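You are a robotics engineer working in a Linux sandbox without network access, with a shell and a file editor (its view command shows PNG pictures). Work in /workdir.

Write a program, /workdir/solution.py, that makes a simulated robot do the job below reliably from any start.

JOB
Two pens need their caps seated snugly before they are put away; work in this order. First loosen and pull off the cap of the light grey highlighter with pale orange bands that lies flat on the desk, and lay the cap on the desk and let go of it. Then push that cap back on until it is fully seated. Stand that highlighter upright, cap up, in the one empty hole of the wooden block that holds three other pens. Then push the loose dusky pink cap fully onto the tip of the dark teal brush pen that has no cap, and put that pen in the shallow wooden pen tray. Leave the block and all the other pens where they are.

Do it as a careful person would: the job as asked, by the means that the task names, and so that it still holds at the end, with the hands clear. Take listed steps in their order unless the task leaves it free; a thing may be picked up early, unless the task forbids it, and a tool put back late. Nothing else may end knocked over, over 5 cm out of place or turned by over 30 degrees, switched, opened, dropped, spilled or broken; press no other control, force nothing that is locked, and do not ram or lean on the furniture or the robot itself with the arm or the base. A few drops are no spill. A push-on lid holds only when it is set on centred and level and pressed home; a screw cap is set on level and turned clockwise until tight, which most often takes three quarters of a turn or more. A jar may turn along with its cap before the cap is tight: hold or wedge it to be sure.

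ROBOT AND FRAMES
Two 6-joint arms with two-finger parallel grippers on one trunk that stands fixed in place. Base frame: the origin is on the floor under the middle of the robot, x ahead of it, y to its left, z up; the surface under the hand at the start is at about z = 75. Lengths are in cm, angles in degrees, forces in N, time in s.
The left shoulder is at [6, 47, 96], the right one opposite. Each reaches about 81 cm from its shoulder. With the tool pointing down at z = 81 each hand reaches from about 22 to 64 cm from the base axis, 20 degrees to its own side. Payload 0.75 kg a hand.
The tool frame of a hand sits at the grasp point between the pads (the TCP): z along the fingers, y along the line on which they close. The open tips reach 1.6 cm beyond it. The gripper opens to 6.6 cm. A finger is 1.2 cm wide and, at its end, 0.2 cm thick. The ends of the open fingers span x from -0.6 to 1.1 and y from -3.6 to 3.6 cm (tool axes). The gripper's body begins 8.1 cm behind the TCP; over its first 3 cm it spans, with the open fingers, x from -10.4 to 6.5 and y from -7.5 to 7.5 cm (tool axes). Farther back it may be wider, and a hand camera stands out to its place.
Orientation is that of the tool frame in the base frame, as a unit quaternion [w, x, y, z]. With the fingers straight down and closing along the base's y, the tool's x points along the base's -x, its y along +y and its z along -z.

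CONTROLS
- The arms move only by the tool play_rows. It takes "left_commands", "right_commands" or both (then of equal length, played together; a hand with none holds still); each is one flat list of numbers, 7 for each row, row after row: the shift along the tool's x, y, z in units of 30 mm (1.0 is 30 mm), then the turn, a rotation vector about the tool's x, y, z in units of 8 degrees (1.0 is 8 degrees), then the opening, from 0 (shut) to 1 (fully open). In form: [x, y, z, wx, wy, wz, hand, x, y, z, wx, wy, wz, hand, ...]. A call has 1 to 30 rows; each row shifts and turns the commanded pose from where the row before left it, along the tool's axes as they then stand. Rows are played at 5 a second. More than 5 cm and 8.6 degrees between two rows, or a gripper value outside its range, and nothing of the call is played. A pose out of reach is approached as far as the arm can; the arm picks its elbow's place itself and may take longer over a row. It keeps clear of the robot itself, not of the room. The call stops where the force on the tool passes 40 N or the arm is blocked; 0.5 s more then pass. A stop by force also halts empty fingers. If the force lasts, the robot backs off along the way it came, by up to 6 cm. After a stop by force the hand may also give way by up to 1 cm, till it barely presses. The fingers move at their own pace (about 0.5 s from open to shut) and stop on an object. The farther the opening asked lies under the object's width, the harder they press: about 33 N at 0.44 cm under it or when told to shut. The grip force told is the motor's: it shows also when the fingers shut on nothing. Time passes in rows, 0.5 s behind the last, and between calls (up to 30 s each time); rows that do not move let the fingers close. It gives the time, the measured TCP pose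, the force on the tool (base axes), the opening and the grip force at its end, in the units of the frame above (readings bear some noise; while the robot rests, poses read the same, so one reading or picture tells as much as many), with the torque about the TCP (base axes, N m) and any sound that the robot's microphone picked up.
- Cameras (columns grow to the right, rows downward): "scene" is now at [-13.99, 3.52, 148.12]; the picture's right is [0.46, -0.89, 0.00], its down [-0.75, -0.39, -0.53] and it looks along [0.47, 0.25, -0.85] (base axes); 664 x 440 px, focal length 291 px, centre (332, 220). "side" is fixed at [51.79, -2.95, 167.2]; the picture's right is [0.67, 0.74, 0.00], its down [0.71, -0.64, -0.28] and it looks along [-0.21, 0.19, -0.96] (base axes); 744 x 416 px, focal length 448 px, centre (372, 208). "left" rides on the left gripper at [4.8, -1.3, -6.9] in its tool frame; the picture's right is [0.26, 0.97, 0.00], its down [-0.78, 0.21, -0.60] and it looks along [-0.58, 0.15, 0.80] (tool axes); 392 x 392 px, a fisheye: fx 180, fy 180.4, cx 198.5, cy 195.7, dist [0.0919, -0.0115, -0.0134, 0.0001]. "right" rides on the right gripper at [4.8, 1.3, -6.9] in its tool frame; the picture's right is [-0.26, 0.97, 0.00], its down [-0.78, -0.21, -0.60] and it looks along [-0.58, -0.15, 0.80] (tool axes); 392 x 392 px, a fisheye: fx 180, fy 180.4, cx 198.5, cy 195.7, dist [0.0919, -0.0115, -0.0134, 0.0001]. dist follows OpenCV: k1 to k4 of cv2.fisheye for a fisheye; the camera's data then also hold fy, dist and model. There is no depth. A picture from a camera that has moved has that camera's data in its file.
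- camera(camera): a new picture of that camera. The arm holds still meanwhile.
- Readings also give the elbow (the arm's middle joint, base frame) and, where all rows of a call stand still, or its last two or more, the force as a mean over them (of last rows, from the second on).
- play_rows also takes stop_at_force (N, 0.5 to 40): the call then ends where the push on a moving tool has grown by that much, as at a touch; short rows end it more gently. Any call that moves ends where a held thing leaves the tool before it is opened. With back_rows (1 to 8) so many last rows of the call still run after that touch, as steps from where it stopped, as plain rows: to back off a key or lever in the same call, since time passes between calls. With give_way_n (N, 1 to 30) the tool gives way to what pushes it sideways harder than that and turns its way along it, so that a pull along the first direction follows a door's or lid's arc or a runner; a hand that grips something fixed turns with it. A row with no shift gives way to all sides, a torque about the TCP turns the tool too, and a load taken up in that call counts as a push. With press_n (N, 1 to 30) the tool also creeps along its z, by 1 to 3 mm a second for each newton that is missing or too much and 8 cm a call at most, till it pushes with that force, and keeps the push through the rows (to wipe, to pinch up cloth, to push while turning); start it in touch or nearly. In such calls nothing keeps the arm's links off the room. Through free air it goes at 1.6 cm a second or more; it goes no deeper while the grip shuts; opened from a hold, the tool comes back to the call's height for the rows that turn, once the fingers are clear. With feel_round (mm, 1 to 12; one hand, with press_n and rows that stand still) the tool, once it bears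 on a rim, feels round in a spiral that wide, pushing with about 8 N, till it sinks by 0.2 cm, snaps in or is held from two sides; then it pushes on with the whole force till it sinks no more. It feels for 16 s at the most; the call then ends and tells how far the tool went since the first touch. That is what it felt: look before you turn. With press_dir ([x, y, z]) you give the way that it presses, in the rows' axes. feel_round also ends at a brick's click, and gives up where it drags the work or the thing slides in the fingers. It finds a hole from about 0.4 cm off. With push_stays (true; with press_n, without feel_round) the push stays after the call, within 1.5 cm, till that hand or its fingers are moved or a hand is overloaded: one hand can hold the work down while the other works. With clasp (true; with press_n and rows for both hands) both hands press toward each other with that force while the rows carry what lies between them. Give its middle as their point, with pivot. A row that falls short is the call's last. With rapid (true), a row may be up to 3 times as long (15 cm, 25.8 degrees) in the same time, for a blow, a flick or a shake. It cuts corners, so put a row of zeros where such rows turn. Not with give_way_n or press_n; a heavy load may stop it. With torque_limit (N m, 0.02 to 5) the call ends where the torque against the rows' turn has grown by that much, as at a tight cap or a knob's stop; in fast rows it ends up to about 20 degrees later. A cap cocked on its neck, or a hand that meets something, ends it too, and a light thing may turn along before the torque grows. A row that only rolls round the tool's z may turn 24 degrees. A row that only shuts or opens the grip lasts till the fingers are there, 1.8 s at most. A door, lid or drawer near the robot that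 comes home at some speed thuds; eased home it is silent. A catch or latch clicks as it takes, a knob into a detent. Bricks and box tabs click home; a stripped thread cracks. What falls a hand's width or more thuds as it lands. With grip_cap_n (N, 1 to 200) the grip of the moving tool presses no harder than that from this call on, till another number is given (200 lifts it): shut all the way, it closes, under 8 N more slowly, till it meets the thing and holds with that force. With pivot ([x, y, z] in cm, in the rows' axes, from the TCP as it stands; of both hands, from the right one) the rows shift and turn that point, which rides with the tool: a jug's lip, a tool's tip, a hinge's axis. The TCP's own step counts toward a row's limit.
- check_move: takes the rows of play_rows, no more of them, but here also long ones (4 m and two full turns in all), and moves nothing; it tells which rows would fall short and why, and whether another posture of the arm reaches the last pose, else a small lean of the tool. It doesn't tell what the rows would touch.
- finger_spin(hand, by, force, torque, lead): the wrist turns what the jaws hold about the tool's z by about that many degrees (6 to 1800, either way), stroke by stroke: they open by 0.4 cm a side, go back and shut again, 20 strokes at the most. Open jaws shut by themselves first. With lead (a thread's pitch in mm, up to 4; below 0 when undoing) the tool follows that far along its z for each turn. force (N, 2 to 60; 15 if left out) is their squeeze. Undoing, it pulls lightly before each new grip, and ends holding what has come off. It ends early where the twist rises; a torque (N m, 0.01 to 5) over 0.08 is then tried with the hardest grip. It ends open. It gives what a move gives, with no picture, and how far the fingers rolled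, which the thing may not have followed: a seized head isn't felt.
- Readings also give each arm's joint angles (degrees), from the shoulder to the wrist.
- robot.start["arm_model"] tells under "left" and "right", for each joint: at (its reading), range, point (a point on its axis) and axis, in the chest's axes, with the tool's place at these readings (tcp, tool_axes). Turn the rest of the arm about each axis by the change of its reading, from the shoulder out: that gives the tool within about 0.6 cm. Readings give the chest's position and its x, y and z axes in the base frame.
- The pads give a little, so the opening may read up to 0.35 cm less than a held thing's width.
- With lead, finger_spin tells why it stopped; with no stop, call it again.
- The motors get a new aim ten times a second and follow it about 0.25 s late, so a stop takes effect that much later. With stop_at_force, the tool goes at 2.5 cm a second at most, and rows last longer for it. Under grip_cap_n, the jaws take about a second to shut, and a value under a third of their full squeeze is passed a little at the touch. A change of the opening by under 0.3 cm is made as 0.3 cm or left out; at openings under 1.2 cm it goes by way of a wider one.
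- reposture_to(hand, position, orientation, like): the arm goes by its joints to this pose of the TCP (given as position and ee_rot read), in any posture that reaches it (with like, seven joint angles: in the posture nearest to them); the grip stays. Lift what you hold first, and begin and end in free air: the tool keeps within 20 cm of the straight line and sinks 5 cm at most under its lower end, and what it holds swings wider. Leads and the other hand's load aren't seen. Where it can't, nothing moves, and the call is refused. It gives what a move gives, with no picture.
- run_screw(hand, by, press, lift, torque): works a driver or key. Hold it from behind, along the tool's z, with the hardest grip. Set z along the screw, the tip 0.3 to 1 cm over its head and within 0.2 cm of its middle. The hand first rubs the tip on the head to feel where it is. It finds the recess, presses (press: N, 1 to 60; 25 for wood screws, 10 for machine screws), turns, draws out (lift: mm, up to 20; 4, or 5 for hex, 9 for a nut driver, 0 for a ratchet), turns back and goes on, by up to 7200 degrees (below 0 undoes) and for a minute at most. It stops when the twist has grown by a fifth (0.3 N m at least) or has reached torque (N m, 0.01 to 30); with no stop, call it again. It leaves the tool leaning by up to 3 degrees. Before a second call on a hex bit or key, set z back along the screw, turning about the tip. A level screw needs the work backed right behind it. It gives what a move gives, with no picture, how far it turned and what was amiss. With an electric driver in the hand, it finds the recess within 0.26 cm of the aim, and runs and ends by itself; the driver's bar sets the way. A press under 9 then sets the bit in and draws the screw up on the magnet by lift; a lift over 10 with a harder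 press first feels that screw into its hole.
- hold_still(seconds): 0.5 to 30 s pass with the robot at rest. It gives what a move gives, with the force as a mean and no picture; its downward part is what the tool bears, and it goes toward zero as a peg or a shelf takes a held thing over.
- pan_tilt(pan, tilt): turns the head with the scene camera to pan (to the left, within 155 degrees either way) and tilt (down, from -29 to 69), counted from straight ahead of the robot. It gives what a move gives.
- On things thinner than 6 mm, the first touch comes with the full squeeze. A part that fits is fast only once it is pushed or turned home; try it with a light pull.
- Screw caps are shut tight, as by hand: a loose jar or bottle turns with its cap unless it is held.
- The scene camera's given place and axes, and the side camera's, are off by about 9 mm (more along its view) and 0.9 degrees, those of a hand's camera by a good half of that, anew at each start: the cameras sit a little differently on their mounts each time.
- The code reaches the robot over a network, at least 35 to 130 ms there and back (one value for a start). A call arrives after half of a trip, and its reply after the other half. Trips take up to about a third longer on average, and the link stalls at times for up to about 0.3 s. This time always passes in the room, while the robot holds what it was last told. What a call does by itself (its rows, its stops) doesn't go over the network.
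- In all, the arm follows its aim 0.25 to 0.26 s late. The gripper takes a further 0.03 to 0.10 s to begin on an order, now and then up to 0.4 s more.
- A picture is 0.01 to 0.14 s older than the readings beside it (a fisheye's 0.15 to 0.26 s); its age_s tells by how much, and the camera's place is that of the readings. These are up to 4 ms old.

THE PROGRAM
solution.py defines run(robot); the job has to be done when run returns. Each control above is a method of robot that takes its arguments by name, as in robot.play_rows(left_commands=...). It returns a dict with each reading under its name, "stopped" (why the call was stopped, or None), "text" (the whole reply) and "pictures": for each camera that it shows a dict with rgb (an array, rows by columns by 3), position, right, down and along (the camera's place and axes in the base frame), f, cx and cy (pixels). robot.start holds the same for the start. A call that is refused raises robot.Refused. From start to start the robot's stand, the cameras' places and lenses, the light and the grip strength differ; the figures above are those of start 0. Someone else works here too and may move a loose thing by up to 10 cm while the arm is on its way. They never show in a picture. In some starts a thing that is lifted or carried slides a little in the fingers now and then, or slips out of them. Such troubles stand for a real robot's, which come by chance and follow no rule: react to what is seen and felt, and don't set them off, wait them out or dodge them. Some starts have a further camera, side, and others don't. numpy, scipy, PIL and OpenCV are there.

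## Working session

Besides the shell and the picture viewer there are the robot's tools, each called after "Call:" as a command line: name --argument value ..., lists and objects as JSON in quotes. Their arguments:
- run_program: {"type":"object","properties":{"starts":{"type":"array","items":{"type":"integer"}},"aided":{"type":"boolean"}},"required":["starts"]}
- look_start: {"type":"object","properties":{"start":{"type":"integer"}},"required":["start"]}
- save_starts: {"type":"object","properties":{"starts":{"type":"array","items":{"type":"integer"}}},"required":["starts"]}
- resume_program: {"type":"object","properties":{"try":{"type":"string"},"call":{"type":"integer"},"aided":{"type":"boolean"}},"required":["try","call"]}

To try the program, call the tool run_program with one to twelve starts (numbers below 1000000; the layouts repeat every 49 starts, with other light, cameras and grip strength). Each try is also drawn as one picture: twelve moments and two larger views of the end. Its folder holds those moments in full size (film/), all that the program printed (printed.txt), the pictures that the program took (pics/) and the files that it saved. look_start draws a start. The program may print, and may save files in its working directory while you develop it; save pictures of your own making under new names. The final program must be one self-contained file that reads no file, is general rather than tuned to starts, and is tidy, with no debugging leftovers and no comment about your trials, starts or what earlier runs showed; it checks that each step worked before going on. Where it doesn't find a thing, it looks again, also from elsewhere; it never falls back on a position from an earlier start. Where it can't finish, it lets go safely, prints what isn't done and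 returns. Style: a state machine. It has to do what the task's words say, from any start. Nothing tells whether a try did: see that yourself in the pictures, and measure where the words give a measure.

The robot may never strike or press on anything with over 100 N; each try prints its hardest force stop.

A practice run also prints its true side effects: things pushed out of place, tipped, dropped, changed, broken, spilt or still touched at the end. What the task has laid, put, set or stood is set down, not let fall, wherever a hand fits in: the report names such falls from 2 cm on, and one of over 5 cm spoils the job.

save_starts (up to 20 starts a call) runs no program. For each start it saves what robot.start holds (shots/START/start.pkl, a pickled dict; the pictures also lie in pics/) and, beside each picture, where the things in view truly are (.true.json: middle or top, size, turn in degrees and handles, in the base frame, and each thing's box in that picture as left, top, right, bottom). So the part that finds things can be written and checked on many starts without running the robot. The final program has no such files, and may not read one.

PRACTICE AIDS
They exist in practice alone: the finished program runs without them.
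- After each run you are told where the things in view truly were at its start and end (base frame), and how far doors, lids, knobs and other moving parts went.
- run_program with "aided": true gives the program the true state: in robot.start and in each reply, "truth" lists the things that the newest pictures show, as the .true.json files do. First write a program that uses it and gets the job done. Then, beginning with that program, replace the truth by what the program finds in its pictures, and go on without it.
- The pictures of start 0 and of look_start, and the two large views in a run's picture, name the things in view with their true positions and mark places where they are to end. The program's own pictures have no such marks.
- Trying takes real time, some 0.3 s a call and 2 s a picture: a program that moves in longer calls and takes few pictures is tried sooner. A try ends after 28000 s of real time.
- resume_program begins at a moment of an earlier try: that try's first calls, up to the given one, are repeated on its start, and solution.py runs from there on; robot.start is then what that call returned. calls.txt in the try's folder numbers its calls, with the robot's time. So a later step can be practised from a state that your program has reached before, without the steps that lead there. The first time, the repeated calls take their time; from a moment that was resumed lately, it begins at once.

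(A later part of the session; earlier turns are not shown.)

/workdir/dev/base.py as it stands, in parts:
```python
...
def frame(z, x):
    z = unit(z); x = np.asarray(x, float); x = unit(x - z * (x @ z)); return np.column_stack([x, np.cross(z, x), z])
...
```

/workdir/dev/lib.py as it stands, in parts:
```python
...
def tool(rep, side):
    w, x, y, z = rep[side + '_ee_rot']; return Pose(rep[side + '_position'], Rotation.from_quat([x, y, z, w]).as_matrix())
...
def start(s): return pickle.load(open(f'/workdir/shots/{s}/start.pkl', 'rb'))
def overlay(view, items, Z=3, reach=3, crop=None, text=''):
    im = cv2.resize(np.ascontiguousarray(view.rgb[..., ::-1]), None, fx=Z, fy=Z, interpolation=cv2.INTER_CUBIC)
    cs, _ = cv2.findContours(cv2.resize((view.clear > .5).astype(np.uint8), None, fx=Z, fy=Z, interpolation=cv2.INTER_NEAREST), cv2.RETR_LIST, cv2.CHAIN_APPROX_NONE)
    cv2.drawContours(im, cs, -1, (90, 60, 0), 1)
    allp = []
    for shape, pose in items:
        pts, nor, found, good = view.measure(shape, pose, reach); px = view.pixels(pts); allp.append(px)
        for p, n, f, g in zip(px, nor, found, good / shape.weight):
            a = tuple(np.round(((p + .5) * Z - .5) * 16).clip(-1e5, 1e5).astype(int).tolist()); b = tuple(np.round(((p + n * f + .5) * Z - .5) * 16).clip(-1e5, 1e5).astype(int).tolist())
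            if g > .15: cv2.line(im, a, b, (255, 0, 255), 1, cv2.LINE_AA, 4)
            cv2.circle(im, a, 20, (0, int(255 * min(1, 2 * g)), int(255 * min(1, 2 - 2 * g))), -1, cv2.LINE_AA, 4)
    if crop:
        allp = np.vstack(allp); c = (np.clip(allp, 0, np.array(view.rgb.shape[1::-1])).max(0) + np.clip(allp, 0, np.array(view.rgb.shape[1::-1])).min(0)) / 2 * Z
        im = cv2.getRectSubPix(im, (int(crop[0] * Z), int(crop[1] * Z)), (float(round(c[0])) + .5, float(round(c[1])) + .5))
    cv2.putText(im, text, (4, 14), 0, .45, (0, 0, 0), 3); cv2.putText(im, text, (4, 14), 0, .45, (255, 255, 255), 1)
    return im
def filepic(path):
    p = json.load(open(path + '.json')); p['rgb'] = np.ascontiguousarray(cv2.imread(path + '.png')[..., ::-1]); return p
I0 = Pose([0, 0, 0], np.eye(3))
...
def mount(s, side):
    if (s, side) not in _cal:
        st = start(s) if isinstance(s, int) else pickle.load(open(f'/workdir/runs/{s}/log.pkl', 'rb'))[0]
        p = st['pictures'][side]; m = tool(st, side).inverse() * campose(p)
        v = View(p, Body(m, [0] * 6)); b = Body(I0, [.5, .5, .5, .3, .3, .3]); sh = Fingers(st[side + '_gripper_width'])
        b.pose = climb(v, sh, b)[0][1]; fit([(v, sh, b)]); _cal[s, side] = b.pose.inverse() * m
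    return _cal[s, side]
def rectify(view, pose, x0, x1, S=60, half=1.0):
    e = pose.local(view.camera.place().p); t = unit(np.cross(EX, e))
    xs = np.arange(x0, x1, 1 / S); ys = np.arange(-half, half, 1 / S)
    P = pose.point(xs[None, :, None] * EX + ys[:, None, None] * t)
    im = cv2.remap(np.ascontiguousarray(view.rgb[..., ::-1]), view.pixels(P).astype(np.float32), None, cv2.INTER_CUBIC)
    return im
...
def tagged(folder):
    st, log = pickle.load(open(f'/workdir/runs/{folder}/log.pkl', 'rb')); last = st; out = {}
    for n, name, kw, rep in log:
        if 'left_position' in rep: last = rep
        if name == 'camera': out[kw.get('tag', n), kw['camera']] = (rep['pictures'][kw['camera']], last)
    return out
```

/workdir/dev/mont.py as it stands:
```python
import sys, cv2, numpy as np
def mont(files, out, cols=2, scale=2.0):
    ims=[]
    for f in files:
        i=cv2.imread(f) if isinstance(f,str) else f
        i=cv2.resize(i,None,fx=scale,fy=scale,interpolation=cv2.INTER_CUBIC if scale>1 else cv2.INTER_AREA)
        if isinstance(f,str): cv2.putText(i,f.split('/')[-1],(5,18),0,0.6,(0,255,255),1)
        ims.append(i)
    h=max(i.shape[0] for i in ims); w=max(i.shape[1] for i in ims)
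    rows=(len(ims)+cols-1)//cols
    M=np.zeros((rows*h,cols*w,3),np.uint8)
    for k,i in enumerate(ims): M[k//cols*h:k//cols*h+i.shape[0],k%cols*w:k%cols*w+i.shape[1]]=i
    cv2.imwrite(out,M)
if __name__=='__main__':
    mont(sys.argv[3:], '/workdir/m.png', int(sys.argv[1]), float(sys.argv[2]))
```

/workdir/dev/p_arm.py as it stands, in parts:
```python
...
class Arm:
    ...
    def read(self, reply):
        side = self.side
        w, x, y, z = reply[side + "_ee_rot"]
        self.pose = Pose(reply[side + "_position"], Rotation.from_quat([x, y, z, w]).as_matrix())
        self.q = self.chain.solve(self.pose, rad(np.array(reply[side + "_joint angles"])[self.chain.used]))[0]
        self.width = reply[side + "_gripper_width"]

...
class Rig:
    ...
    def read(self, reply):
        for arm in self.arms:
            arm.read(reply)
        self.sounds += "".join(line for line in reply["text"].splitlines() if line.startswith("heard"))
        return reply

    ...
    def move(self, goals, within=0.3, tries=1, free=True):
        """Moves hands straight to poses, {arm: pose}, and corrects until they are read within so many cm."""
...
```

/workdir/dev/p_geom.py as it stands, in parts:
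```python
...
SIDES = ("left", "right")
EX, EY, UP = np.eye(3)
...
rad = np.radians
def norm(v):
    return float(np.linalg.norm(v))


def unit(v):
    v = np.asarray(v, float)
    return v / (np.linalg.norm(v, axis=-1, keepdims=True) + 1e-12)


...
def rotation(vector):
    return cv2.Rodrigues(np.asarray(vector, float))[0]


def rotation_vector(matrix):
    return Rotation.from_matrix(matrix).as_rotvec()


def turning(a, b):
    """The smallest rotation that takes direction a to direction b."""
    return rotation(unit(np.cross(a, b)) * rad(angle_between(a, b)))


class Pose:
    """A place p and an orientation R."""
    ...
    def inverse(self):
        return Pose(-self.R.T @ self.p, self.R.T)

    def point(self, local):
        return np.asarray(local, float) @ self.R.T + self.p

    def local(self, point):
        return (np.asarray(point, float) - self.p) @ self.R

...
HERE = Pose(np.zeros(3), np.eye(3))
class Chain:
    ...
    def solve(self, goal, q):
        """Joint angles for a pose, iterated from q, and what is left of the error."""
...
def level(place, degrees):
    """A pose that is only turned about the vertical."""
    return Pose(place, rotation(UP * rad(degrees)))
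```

View /workdir/m.png

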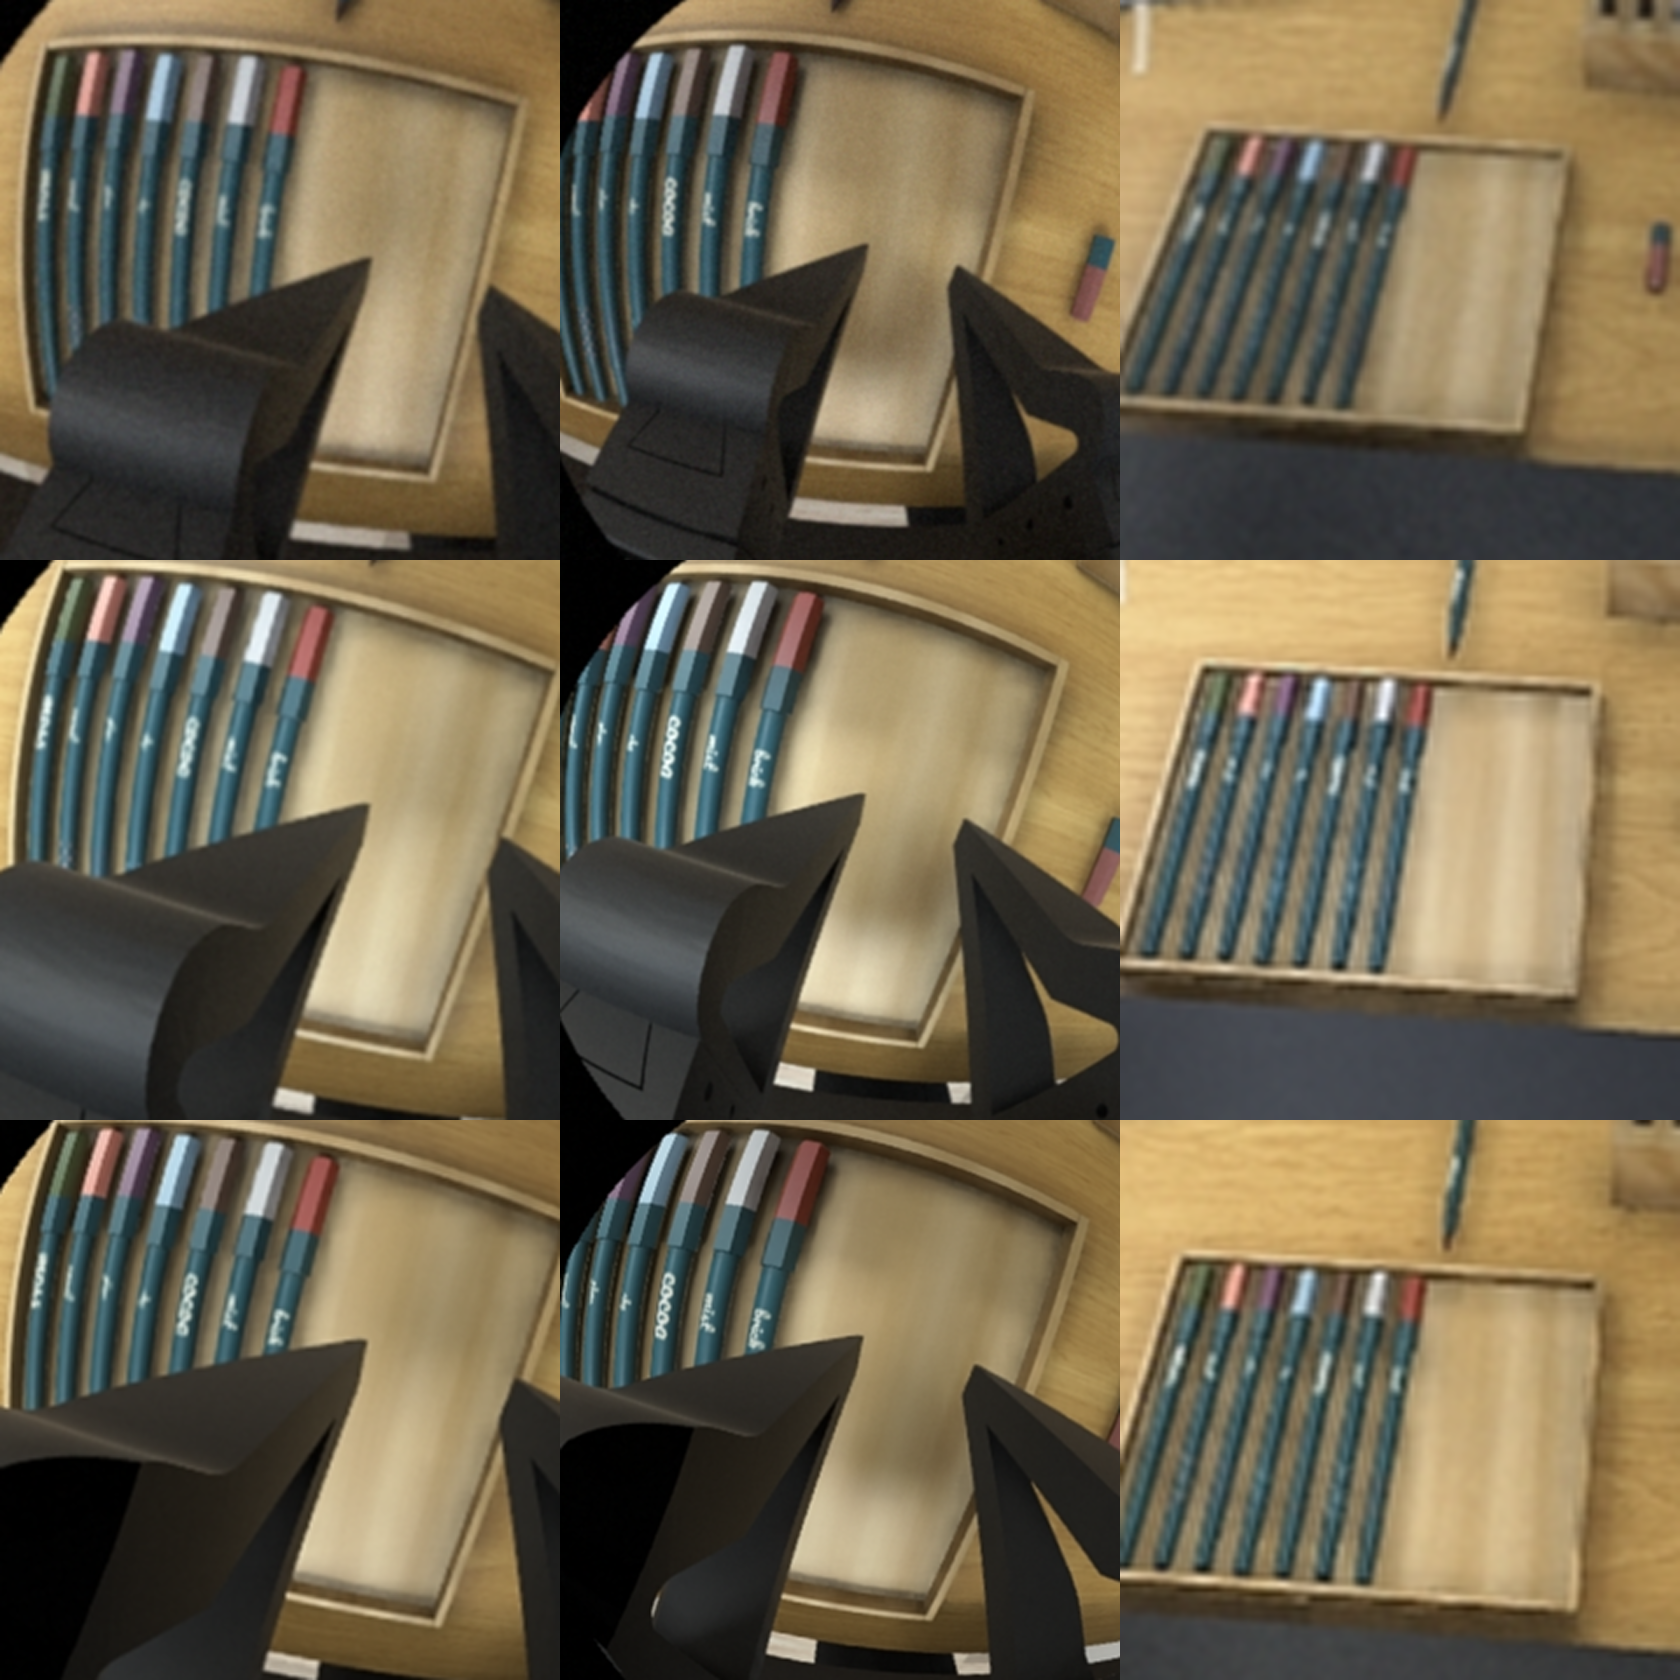

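```bash
cd /workdir/dev; cp p_see.py old_see.py; cp p_shape.py old_shape.py
cat > p_see.py <<'E'


# ---------------------------------------------------------------- seeing

def colour_features(rgb):
    """Logarithmic redness, blueness and brightness: their differences do not depend on the light."""
    r, g, b = np.moveaxis(np.log(np.asarray(rgb, np.float32) + 14), -1, 0)
    return np.stack([1.3 * (r - g), b - g, 0.13 * (r + g + b)], axis=-1)


def likeness(seen, expected):
    """From 0 to 1: whether a step in colour is of the expected kind and about as strong, or stronger."""
    size = (expected ** 2).sum(-1)
    along = (seen * expected).sum(-1) / size
    aside = (seen ** 2).sum(-1) - along ** 2 * size
    strength = np.clip(along, 0, 1)
    return np.maximum(1.15 * strength * (2 - strength) - 0.15, 0) * np.exp(-aside / (0.02 + 0.3 * size * strength))


class Body:
    """A pose that is to be estimated, in its parent's frame, and how far it may be off (cm and degrees)."""

    def __init__(self, pose, slack=(0,) * 6, parent=None):
        self.prior, self.pose, self.parent = pose, pose, parent
        self.slack = np.maximum(np.r_[slack[:3], rad(slack[3:])], 1e-4)

    def place(self):
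        return self.parent.place() * self.pose if self.parent else self.pose

    def line(self):
        return [self] + (self.parent.line() if self.parent else [])

    def offset(self):
        change = self.prior.inverse() * self.pose
        return np.r_[change.p, rotation_vector(change.R)]


class View:
    """One picture, with its lens and the body of its camera."""

    def __init__(self, picture, camera):
        self.camera, self.rgb = camera, picture["rgb"].astype(np.float32)
        self.focal = np.array([picture["f"], picture.get("fy", picture["f"])], np.float32)
        self.centre = np.array([picture["cx"], picture["cy"]], np.float32) - 0.5
        self.fisheye = picture.get("dist") if picture.get("model") == "fisheye" else None
        self.features = colour_features(cv2.GaussianBlur(self.rgb, (0, 0), 0.6))
        rows, columns = self.rgb.shape[:2]
        self.clear = np.zeros((rows, columns), np.float32)
        self.clear[2:-2, 2:-2] = 1
        if self.fisheye is not None:
            self.clear *= np.hypot(*(np.mgrid[:rows, :columns] - self.centre[::-1, None, None])) < 0.53 * rows

    def project(self, points):
        """Pixels of points in the camera's frame."""
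        flat, ahead = points[..., :2], points[..., 2:]
        if self.fisheye is None:
            return flat / np.maximum(ahead, 1e-3) * self.focal + self.centre
        off = np.sqrt((flat ** 2).sum(-1, keepdims=True)) + 1e-6
        angle = np.arctan2(off, ahead)
        square = np.minimum(angle * angle, 1.7)
        k1, k2, k3, k4 = self.fisheye
        bent = angle * (1 + square * (k1 + square * (k2 + square * (k3 + square * k4))))
        return flat * (bent / off) * self.focal + self.centre

    def pixels(self, points):
        return self.project(self.camera.place().local(points))

    @staticmethod
    def sample(image, pixels):
        """Values of an image at pixels that come as an array of three axes."""
        return cv2.remap(image, pixels.astype(np.float32), None, cv2.INTER_LINEAR)

    def hide(self, points):
        """Leaves out what lies behind the hull of some points."""
        hull = cv2.convexHull(np.round(np.clip(self.pixels(points), -2000, 2000)).astype(np.int32))
        cv2.fillConvexPoly(self.clear, hull, 0)

    def trace(self, shape, places, turns):
        """A shape's edge points at many poses: in its own frame, as pixels, their outward normals, probe depths."""
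        camera = self.camera.place()
        places, turns = camera.local(places).astype(np.float32), (camera.R.T @ turns).astype(np.float32)
        own, tangents = shape.edges(-np.einsum("ki,kij->kj", places, turns))
        points = own @ turns.transpose(0, 2, 1) + places[:, None]
        pixels = self.project(points)
        along = self.project(points + 0.05 * tangents @ turns.transpose(0, 2, 1)) - pixels
        along /= np.hypot(along[..., :1], along[..., 1:]) + 1e-6
        depths = shape.depth * self.focal[0] / np.linalg.norm(points, axis=-1)
        return own, pixels, along[..., ::-1] * np.float32([1, -1]), np.maximum(depths, 1.2 * shape.depth / 0.25)

    def agreement(self, shape, places, turns):
        """For many poses, how well each edge point shows, and whether it is in sight."""
        _, pixels, normals, depths = self.trace(shape, places, turns)
        inner, outer = pixels - normals * depths[..., None], pixels + normals * np.maximum(depths, 1.8)[..., None]
        clear = self.sample(self.clear, inner) * self.sample(self.clear, outer)
        step = self.sample(self.features, inner) - self.sample(self.features, outer)
        return likeness(step, shape.contrast) * clear, clear

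    def score(self, shape, places, turns):
        """For many poses, the share of a shape's outline that shows."""
        scores = []
        for k in range(0, len(places), 1000):
            good, clear = self.agreement(shape, places[k:k + 1000], turns[k:k + 1000])
            scores.append(good @ shape.weight / (0.75 * clear @ shape.weight + 0.25 * shape.weight.sum()))
        return np.concatenate(scores)

    def rate(self, shape, pose):
        return float(self.score(shape, pose.p[None], pose.R[None])[0])

    def climb(self, shape, pose, slack, pull=0.012, seeds=2000):
        """The best match of a shape about a pose that may be off by some slack (cm and degrees): score, pose."""
        chance, slack = np.random.default_rng(0), Body(pose, slack).slack
        pivot = pose.point(shape.centre)

        def placed(offsets):
            turns = pose.R @ Rotation.from_rotvec(offsets[:, 3:]).as_matrix()
            return pivot + offsets[:, :3] @ pose.R.T - turns @ shape.centre, turns

        def rated(offsets):
            return self.score(shape, *placed(offsets)) - pull * ((offsets / slack) ** 2).sum(1)

        best = np.vstack([np.zeros(6), chance.normal(size=(seeds, 6)) * slack])
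        best = best[np.argsort(-rated(best))[:seeds // 80 + 4]]
        stride = np.minimum(slack, [1.5, 0.4, 0.6, 0.05, 0.08, 0.08])
        for size in np.geomspace(1.0, 0.08, 12):
            shape_of = (len(best), 14, 6)
            tried = best[:, None] + chance.normal(size=shape_of) * chance.uniform(size=shape_of) * stride * size
            tried[:, 0] = best
            scores = rated(tried.reshape(-1, 6)).reshape(len(best), -1)
            best, scores = tried[np.arange(len(best)), scores.argmax(1)], scores.max(1)
        places, turns = placed(best[[scores.argmax()]])
        return self.rate(shape, Pose(places[0], turns[0])), Pose(places[0], turns[0])


class Sight:
    """A shape, as it shows in a view."""

    def __init__(self, view, shape, body):
        self.view, self.shape, self.body = view, shape, body
        self.targets = self.normals = self.weights = None

    def outline(self, pose):
        own, *rest = (part[0] for part in self.view.trace(self.shape, pose.p[None], pose.R[None]))
        return pose.point(own), *rest

    def score(self):
        return self.view.rate(self.shape, self.body.place())

    def seek(self, slack):
        """Searches the picture about where the shape is thought to be."""
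        score, pose = self.view.climb(self.shape, self.body.place(), slack)
        self.measure(pose, 2.5)
        return score

    def measure(self, pose, reach):
        """Finds the shape's edges within so many pixels of where they would be at a pose."""
        view, (_, pixels, normals, depths) = self.view, self.outline(pose)
        offsets = np.arange(-reach, reach + 0.1, 0.5)
        line = pixels + normals * offsets[:, None, None]
        span = normals * np.clip(depths, 1.2, 2.5)[:, None]
        step = view.sample(view.features, line - span) - view.sample(view.features, line + span)
        clear = view.sample(view.clear, line - span) * view.sample(view.clear, line + span)
        good = likeness(step, self.shape.contrast) * clear
        best = np.argmax(good * np.exp(-0.5 * (offsets[:, None] / reach) ** 2), axis=0)
        fine = offsets[best, None] + np.arange(-2.0, 2.1, 0.5)
        profile = view.sample(view.rgb, pixels[:, None] + normals[:, None] * fine[..., None])
        fall = (np.diff(profile, axis=1) * (profile[:, -1:] - profile[:, :1])).sum(-1)
        fall = np.maximum(fall - 0.3 * fall.max(axis=1, keepdims=True), 0) + 1e-6
        found = (fall * (fine[:, 1:] - 0.25)).sum(1) / fall.sum(1)
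        self.targets, self.normals = pixels + normals * found[:, None], normals
        self.weights = good[best, np.arange(len(best))] ** 2 * self.shape.weight

    def linearised(self, bodies):
        """How far the outline misses its edges, and how that changes as the bodies move."""
        points, pixels = self.outline(self.body.place())[:2]
        nudged = self.view.pixels(points + 0.01 * np.eye(3)[:, None]) - self.view.pixels(points)
        slope = (nudged * self.normals).sum(-1).T / 0.01
        rows = np.zeros((len(points), len(bodies), 6))
        for sign, line in ((1, self.body.line()), (-1, self.view.camera.line())):
            for link in line:
                place = link.place()
                rows[:, bodies.index(link)] += sign * np.hstack(
                    [slope @ place.R, np.cross(points - place.p, slope) @ place.R])
        return rows.reshape(len(points), -1), ((self.targets - pixels) * self.normals).sum(1), self.weights


def fit(sights):
    """Moves the bodies until the outlines lie on the edges that were found for them."""
    bodies = list(dict.fromkeys(body for sight in sights for body in sight.body.line() + sight.view.camera.line()))
    stiffness = np.concatenate([body.slack for body in bodies]) ** -2.0
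    for scales in ((50, 20, 6, 3, 2, 1.5), (2, 1), (1.5, 0.8), (1, 0.7)):
        for scale in scales:
            J, errors, weights = (np.concatenate(part) for part in zip(*(sight.linearised(bodies) for sight in sights)))
            weights = weights / (1 + (errors / scale) ** 2) ** 2
            offsets = np.concatenate([body.offset() for body in bodies])
            step = np.linalg.solve(J.T @ (J * weights[:, None]) + np.diag(stiffness),
                                   J.T @ (weights * errors) - stiffness * offsets)
            for body, change in zip(bodies, step.reshape(-1, 6)):
                body.pose = body.pose * Pose(change[:3], rotation(change[3:]))
        for sight in sights:
            sight.measure(sight.body.place(), 2.0)
E
cat > p_shape.py <<'E'


# ---------------------------------------------------------------- what the things look like

# Colours, as steps in colour_features from that of the desk.
WOOD, PALE, HOLLOW, BLACK = (0, 0, 0), (-0.03, 0.1, 0.06), (0.05, -0.05, -0.25), (-0.25, 0.3, -0.4)
GREY, ORANGE, SLATE, DARK = (-0.3, 0.4, 0.05), (0.03, 0.13, 0.05), (-0.32, 0.36, -0.08), (-0.2, 0.3, -0.25)
TEAL, PINK, NIB = (-0.58, 0.43, -0.17), (0.14, 0.25, -0.1), (0.03, 0.13, -0.2)


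class Outline:
    """Straight edges (start, end, step in colour, probe depth); seen from outside, they run clockwise."""

    def __init__(self, edges, spacing):
        rows = []
        for start, end, contrast, depth in edges:
            start, end = np.array(start, float), np.array(end, float)
            count = max(round(norm(end - start) / (spacing * depth)), 2)
            rows += [(start + (end - start) * (k + 0.5) / count, unit(end - start), contrast, depth)
                     for k in range(count)]
        self.points, self.tangents, self.contrast, self.depth = (np.array(part, np.float32) for part in zip(*rows))
        self.weight, self.centre = np.ones(len(rows), np.float32), self.points.mean(axis=0)

    def edges(self, eyes):
        size = (len(eyes), *self.points.shape)
        return np.broadcast_to(self.points, size), np.broadcast_to(self.tangents, size)


def rectangle(middle, half, contrast, depth):
    corners = np.array([(1, 1, 0), (1, -1, 0), (-1, -1, 0), (-1, 1, 0)]) * [*half, 0] + middle
    return [(corners[k - 1], corners[k], contrast, depth) for k in range(4)]


class Group:
    """Several shapes as one: (shape, pose, weight)."""

    def __init__(self, parts):
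        self.parts, self.centre = parts, parts[0][0].centre
        self.contrast = np.concatenate([shape.contrast for shape, _, _ in parts])
        self.depth = np.concatenate([shape.depth for shape, _, _ in parts])
        self.weight = np.concatenate([shape.weight * weight for shape, _, weight in parts])

    def edges(self, eyes):
        found = [(pose, *shape.edges(pose.local(eyes))) for shape, pose, _ in self.parts]
        return (np.hstack([pose.point(points) for pose, points, _ in found]).astype(np.float32),
                np.hstack([tangents @ pose.R.T for pose, _, tangents in found]).astype(np.float32))


class Rod:
    """A round thing along x, made of pieces (from x, to x, radius there, radius here, colour).

    A pen has its origin at its shoulder and a cap at its mouth, so that both have one pose when the cap is seated.
    """

    def __init__(self, pieces):
        self.pieces, self.back, self.front = pieces, pieces[0][0], pieces[-1][1]
        self.centre, self.radius = EX * (self.back + self.front) / 2, max(piece[2] for piece in pieces)
        rows = []  # x, radius, angle from the eye, slope, facing (0 a side, 1 a ring, 2 an end), contrast, depth, weight
        for k, (start, end, first, last, colour) in enumerate(pieces):
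            count = max(round((end - start) / (0.35 if end > -4 else 0.6)), 1)
            for share in (np.arange(count) + 0.5) / count:
                radius = first + share * (last - first)
                rows += [(start + share * (end - start), radius, side * 90, (last - first) / (end - start), 0,
                          colour, min(0.6 * radius, 0.25), 1.0) for side in (1, -1)]
            beyond = pieces[k + 1][4] if k + 1 < len(pieces) else WOOD
            depth = min(0.25, 0.45 * min(piece[1] - piece[0] for piece in pieces[k:k + 2]))
            rows += [(end, last, turn, 0, 2 if beyond is WOOD else 1, np.subtract(colour, beyond), depth, 2.0)
                     for turn in (-25, 25)]
        rows += [(self.back, pieces[0][2], turn, 0, -2, pieces[0][4], 0.25, 2.0) for turn in (-25, 25)]
        self.x, self.r, turn, self.slope, self.facing, self.contrast, self.depth, self.weight = (
            np.array(part, np.float32) for part in zip(*(row for row in rows if norm(row[5]) > 0.2)))
        self.turn = rad(turn)

    def edges(self, eyes):
        ring = self.facing != 0
        far = np.hypot(eyes[:, 1], eyes[:, 2])[:, None]
        end_on = (np.abs(self.facing) == 2) & ((eyes[:, :1] - self.x) * self.facing > 0)
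        turn = np.where(ring, self.turn + np.pi * end_on, self.turn * (1 - np.minimum(self.r / far, 0.5) / 1.57))
        turn = (turn + np.arctan2(eyes[:, 2], eyes[:, 1])[:, None]).astype(np.float32)
        cos, sin, zero = np.cos(turn), np.sin(turn), np.zeros_like(turn)
        around = np.stack([zero, -sin, cos], -1) * (np.sign(self.facing) * (1 - 2 * end_on))[..., None]
        lengthwise = np.stack([zero + 1, self.slope * cos, self.slope * sin], -1) * -np.sign(self.turn)[:, None]
        return (np.stack([self.x + zero, self.r * cos, self.r * sin], -1),
                np.where(ring[:, None], around, lengthwise).astype(np.float32))


FINGER_EDGE = np.array([(1.46, 1.56, -1.5), (0.83, 0.26, 1.6), (0.83, 0, 1.6), (-0.13, 0, 1.6), (-1.98, 0.51, -3.5)])
FINGER_HULL = np.vstack([FINGER_EDGE, [(1.46, 0.31, -1.5), (2.4, 0.7, -4.5), (2.4, 3.6, -3.2), (-3.5, 1.0, -8),
                                       (-3.5, 4.0, -8)]])


def fingertips(width):
    """The silhouette of both fingertips in the tool's frame."""
    edges = []
    for sign in (1, -1):
        corners = (FINGER_EDGE + [0, width / 2, 0]) * [1, sign, 1]
        edges += [(*corners[first:first + 2][::-sign], BLACK, 0.12) for first in (0, 2, 3)]
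    return Outline(edges, 2.5)


MARKER_BARREL = [(-10.0, -9.4, 0.48, 0.54, GREY), (-9.4, -2.75, 0.54, 0.55, GREY), (-2.75, -2.13, 0.55, 0.55, ORANGE),
                 (-2.13, -1.81, 0.55, 0.55, GREY), (-1.81, -1.19, 0.55, 0.55, ORANGE), (-1.19, -0.87, 0.55, 0.55, GREY),
                 (-0.87, -0.25, 0.55, 0.55, ORANGE), (-0.25, 0.0, 0.55, 0.55, GREY)]
MARKER_TIP = [(0.0, 0.9, 0.44, 0.42, GREY), (0.9, 1.75, 0.42, 0.27, GREY), (1.75, 2.35, 0.18, 0.18, ORANGE)]
MARKER_CAP = [(0.0, 3.6, 0.55, 0.55, SLATE)]
BRUSH_BARREL = [(-14.05, -8.0, 0.38, 0.5, TEAL), (-8.0, 0.0, 0.5, 0.5, TEAL)]
BRUSH_TIP = [(0.0, 1.3, 0.42, 0.42, TEAL), (1.3, 2.7, 0.42, 0.22, TEAL), (2.7, 3.85, 0.2, 0.05, NIB)]
BRUSH_CAP = [(0.0, 1.6, 0.64, 0.64, TEAL), (1.6, 4.8, 0.64, 0.64, PINK)]

BLOCK_HALF, HOLE_DEPTH, PENS_ABOVE = np.array([5.6, 2.3, 2.9]), 5.4, 8.2
HOLES = np.array([-3.9, -1.3, 1.3, 3.9])
TRAY_HALF, TRAY_FLOOR, TRAY_RIM = np.array([9.9, 12.0]), 0.5, 1.6


def block_shape(empty):
    """The block's top with one hole empty, and pens in the others. Its origin is the middle of the top."""
    pen = Rod([(0.4, PENS_ABOVE, 0.52, 0.55, DARK)])
    hole = Outline(rectangle(EX * empty, (0.7, 0.7), HOLLOW, 0.15), 1.5)
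    return Group([(Outline(rectangle(np.zeros(3), BLOCK_HALF[:2], PALE, 0.25), 2.5), HERE, 1.0), (hole, HERE, 1.5)]
                 + [(pen, Pose(EX * x, turning(EX, UP)), 0.4) for x in HOLES if x != empty])


TRAY_SHAPE = Outline(rectangle(np.zeros(3), TRAY_HALF + 0.5, PALE, 0.15)
                     + rectangle(np.zeros(3), TRAY_HALF, np.negative(PALE), 0.15), 8.0)
E
python - <<'E'
import re
s=open('lib.py').read()
a=s.index('def overlay'); b=s.index('def filepic')
s=s[:a]+'''def overlay(view, items, Z=3, reach=2.5, crop=None, text=''):
    im = cv2.resize(np.ascontiguousarray(view.rgb[..., ::-1].astype(np.uint8)), None, fx=Z, fy=Z, interpolation=cv2.INTER_CUBIC)
    cs, _ = cv2.findContours(cv2.resize((view.clear > .5).astype(np.uint8), None, fx=Z, fy=Z, interpolation=cv2.INTER_NEAREST), cv2.RETR_LIST, cv2.CHAIN_APPROX_NONE)
    cv2.drawContours(im, cs, -1, (200, 120, 0), 1)
    allp = []
    for shape, pose in items:
        S = Sight(view, shape, Body(pose)); S.measure(pose, reach); px = S.outline(pose)[1]; allp.append(px)
        for p, t, g in zip(px, S.targets, np.sqrt(S.weights / shape.weight)):
            a = tuple(np.round(((p + .5) * Z - .5) * 16).clip(-1e5, 1e5).astype(int).tolist()); b = tuple(np.round(((t + .5) * Z - .5) * 16).clip(-1e5, 1e5).astype(int).tolist())
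            if g > .25: cv2.line(im, a, b, (255, 0, 255), 1, cv2.LINE_AA, 4)
            cv2.circle(im, a, 20, (0, int(255 * min(1, 2 * g)), int(255 * min(1, 2 - 2 * g))), -1, cv2.LINE_AA, 4)
    if crop:
        allp = np.vstack(allp); c = (np.clip(allp, 0, np.array(view.rgb.shape[1::-1])).max(0) + np.clip(allp, 0, np.array(view.rgb.shape[1::-1])).min(0)) / 2 * Z
        im = cv2.getRectSubPix(im, (int(crop[0] * Z), int(crop[1] * Z)), (float(round(c[0])) + .5, float(round(c[1])) + .5))
    cv2.putText(im, text, (4, 14), 0, .45, (0, 0, 0), 3); cv2.putText(im, text, (4, 14), 0, .45, (255, 255, 255), 1)
    return im
'''+s[b:]
s=s.replace("""v = View(p, Body(m, [0] * 6)); b = Body(I0, [.5, .5, .5, .3, .3, .3]); sh = Fingers(st[side + '_gripper_width'])
        b.pose = climb(v, sh, b)[0][1]; fit([(v, sh, b)]); _cal""","""v = View(p, Body(m)); b = Body(I0, [.5, .5, .5, .3, .3, .3]); S = Sight(v, fingertips(st[side + '_gripper_width']), b)
        S.seek([.5, .5, .5, .3, .3, .3]); fit([S]); mount.score = S.score(); _cal""")
s=s.replace("view.rgb[..., ::-1]), view.pixels(P)","view.rgb[..., ::-1].astype(np.uint8)), view.pixels(P)")
s+='''
def handview(s, p, last, c, slack=(1,1,.6,3,3,3)):
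    hand = Body(tool(last, c), slack); v = View(p, Body(mount(s, c), parent=hand)); w = last[c + '_gripper_width']
    for sign in (1, -1):
        H = (FINGER_HULL + [0, w / 2, 0]) * [1, sign, 1]; v.hide(hand.pose.point(H))
    return v, hand
'''
open('lib.py','w').write(s)
E
cat > t2.py <<'E'
from lib import *
MW=Rod(MARKER_BARREL+MARKER_CAP); BB=Rod(BRUSH_BARREL+BRUSH_TIP); PC=Rod(BRUSH_CAP); BL=block_shape(-3.9)
SH={0:0,1:-10,3:0,11:-5,16:-10,18:0}
ims=[]
for s in SH:
    T=tagged(f'010_start{s}'); out=[]
    for sd in SIDES: m=mount(s,sd); out.append(round(mount.score,2))
    for name,rod,pose,side in (('marker9',MW,level([58,-3+SH[s],75.55],0),'right'),('marker3.5',MW,level([58,-3+SH[s],75.55],0),'right'),('brush9',BB,level([48.95,23+SH[s],75.5],180),'left'),('pink9',PC,level([38,7+SH[s],75.6],180),'right'),('pink3.5',PC,level([38,7+SH[s],75.6],180),'right'),
          ('tray10',TRAY_SHAPE,level([33,26+SH[s],76.6],0),'left'),('tray4',TRAY_SHAPE,level([33,26+SH[s],76.6],0),'left'),('hole1',BL,level([52,8+SH[s],80.8],90),'right'),('hole1',BL,level([52,8+SH[s],80.8],90),'left')):
        p,last=T[name,side]; v,hand=handview(s,p,last,side)
        b=Body(pose,[.3,.3,0,0,0,1]); S=Sight(v,rod,b); t=time.time(); sc=S.seek([1.5,1.5,1,3,3,4] if not isinstance(rod,Rod) else [1.5,1.5,1,0,3,4]); fit([S]); t=time.time()-t
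        out.append(f'{name} {sc:.2f}>{S.score():.2f}')
        if s in (0,16): ims.append(overlay(v,[(rod,b.place())],Z=2,crop=(200,200),text=f'{s} {name} {S.score():.2f} {t:.2f}s'))
    print(s,*out)
mont(ims,'/workdir/m.png',5,1)
E
python t2.py
```

```text
0 0.55 0.55 marker9 0.88>0.85 marker3.5 0.84>0.80 brush9 0.91>0.91 pink9 0.79>0.79 pink3.5 0.87>0.85 tray10 0.58>0.53 tray4 0.49>0.44 hole1 0.48>0.42 hole1 0.64>0.61
1 0.57 0.66 marker9 0.88>0.86 marker3.5 0.88>0.84 brush9 0.92>0.92 pink9 0.85>0.83 pink3.5 0.86>0.84 tray10 0.54>0.47 tray4 0.47>0.41 hole1 0.44>0.43 hole1 0.68>0.65
3 0.48 0.57 marker9 0.87>0.83 marker3.5 0.83>0.78 brush9 0.93>0.93 pink9 0.81>0.80 pink3.5 0.85>0.82 tray10 0.53>0.43 tray4 0.48>0.42 hole1 0.48>0.42 hole1 0.64>0.62
11 0.44 0.54 marker9 0.87>0.85 marker3.5 0.82>0.81 brush9 0.92>0.92 pink9 0.77>0.70 pink3.5 0.85>0.84 tray10 0.51>0.44 tray4 0.45>0.35 hole1 0.49>0.42 hole1 0.61>0.58
16 0.62 0.72 marker9 0.89>0.86 marker3.5 0.85>0.82 brush9 0.92>0.92 pink9 0.77>0.74 pink3.5 0.84>0.83 tray10 0.53>0.44 tray4 0.46>0.40 hole1 0.46>0.45 hole1 0.68>0.65
18 0.47 0.56 marker9 0.86>0.82 marker3.5 0.88>0.86 brush9 0.91>0.91 pink9 0.86>0.84 pink3.5 0.89>0.84 tray10 0.57>0.52 tray4 0.48>0.41 hole1 0.44>0.40 hole1 0.62>0.60
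```

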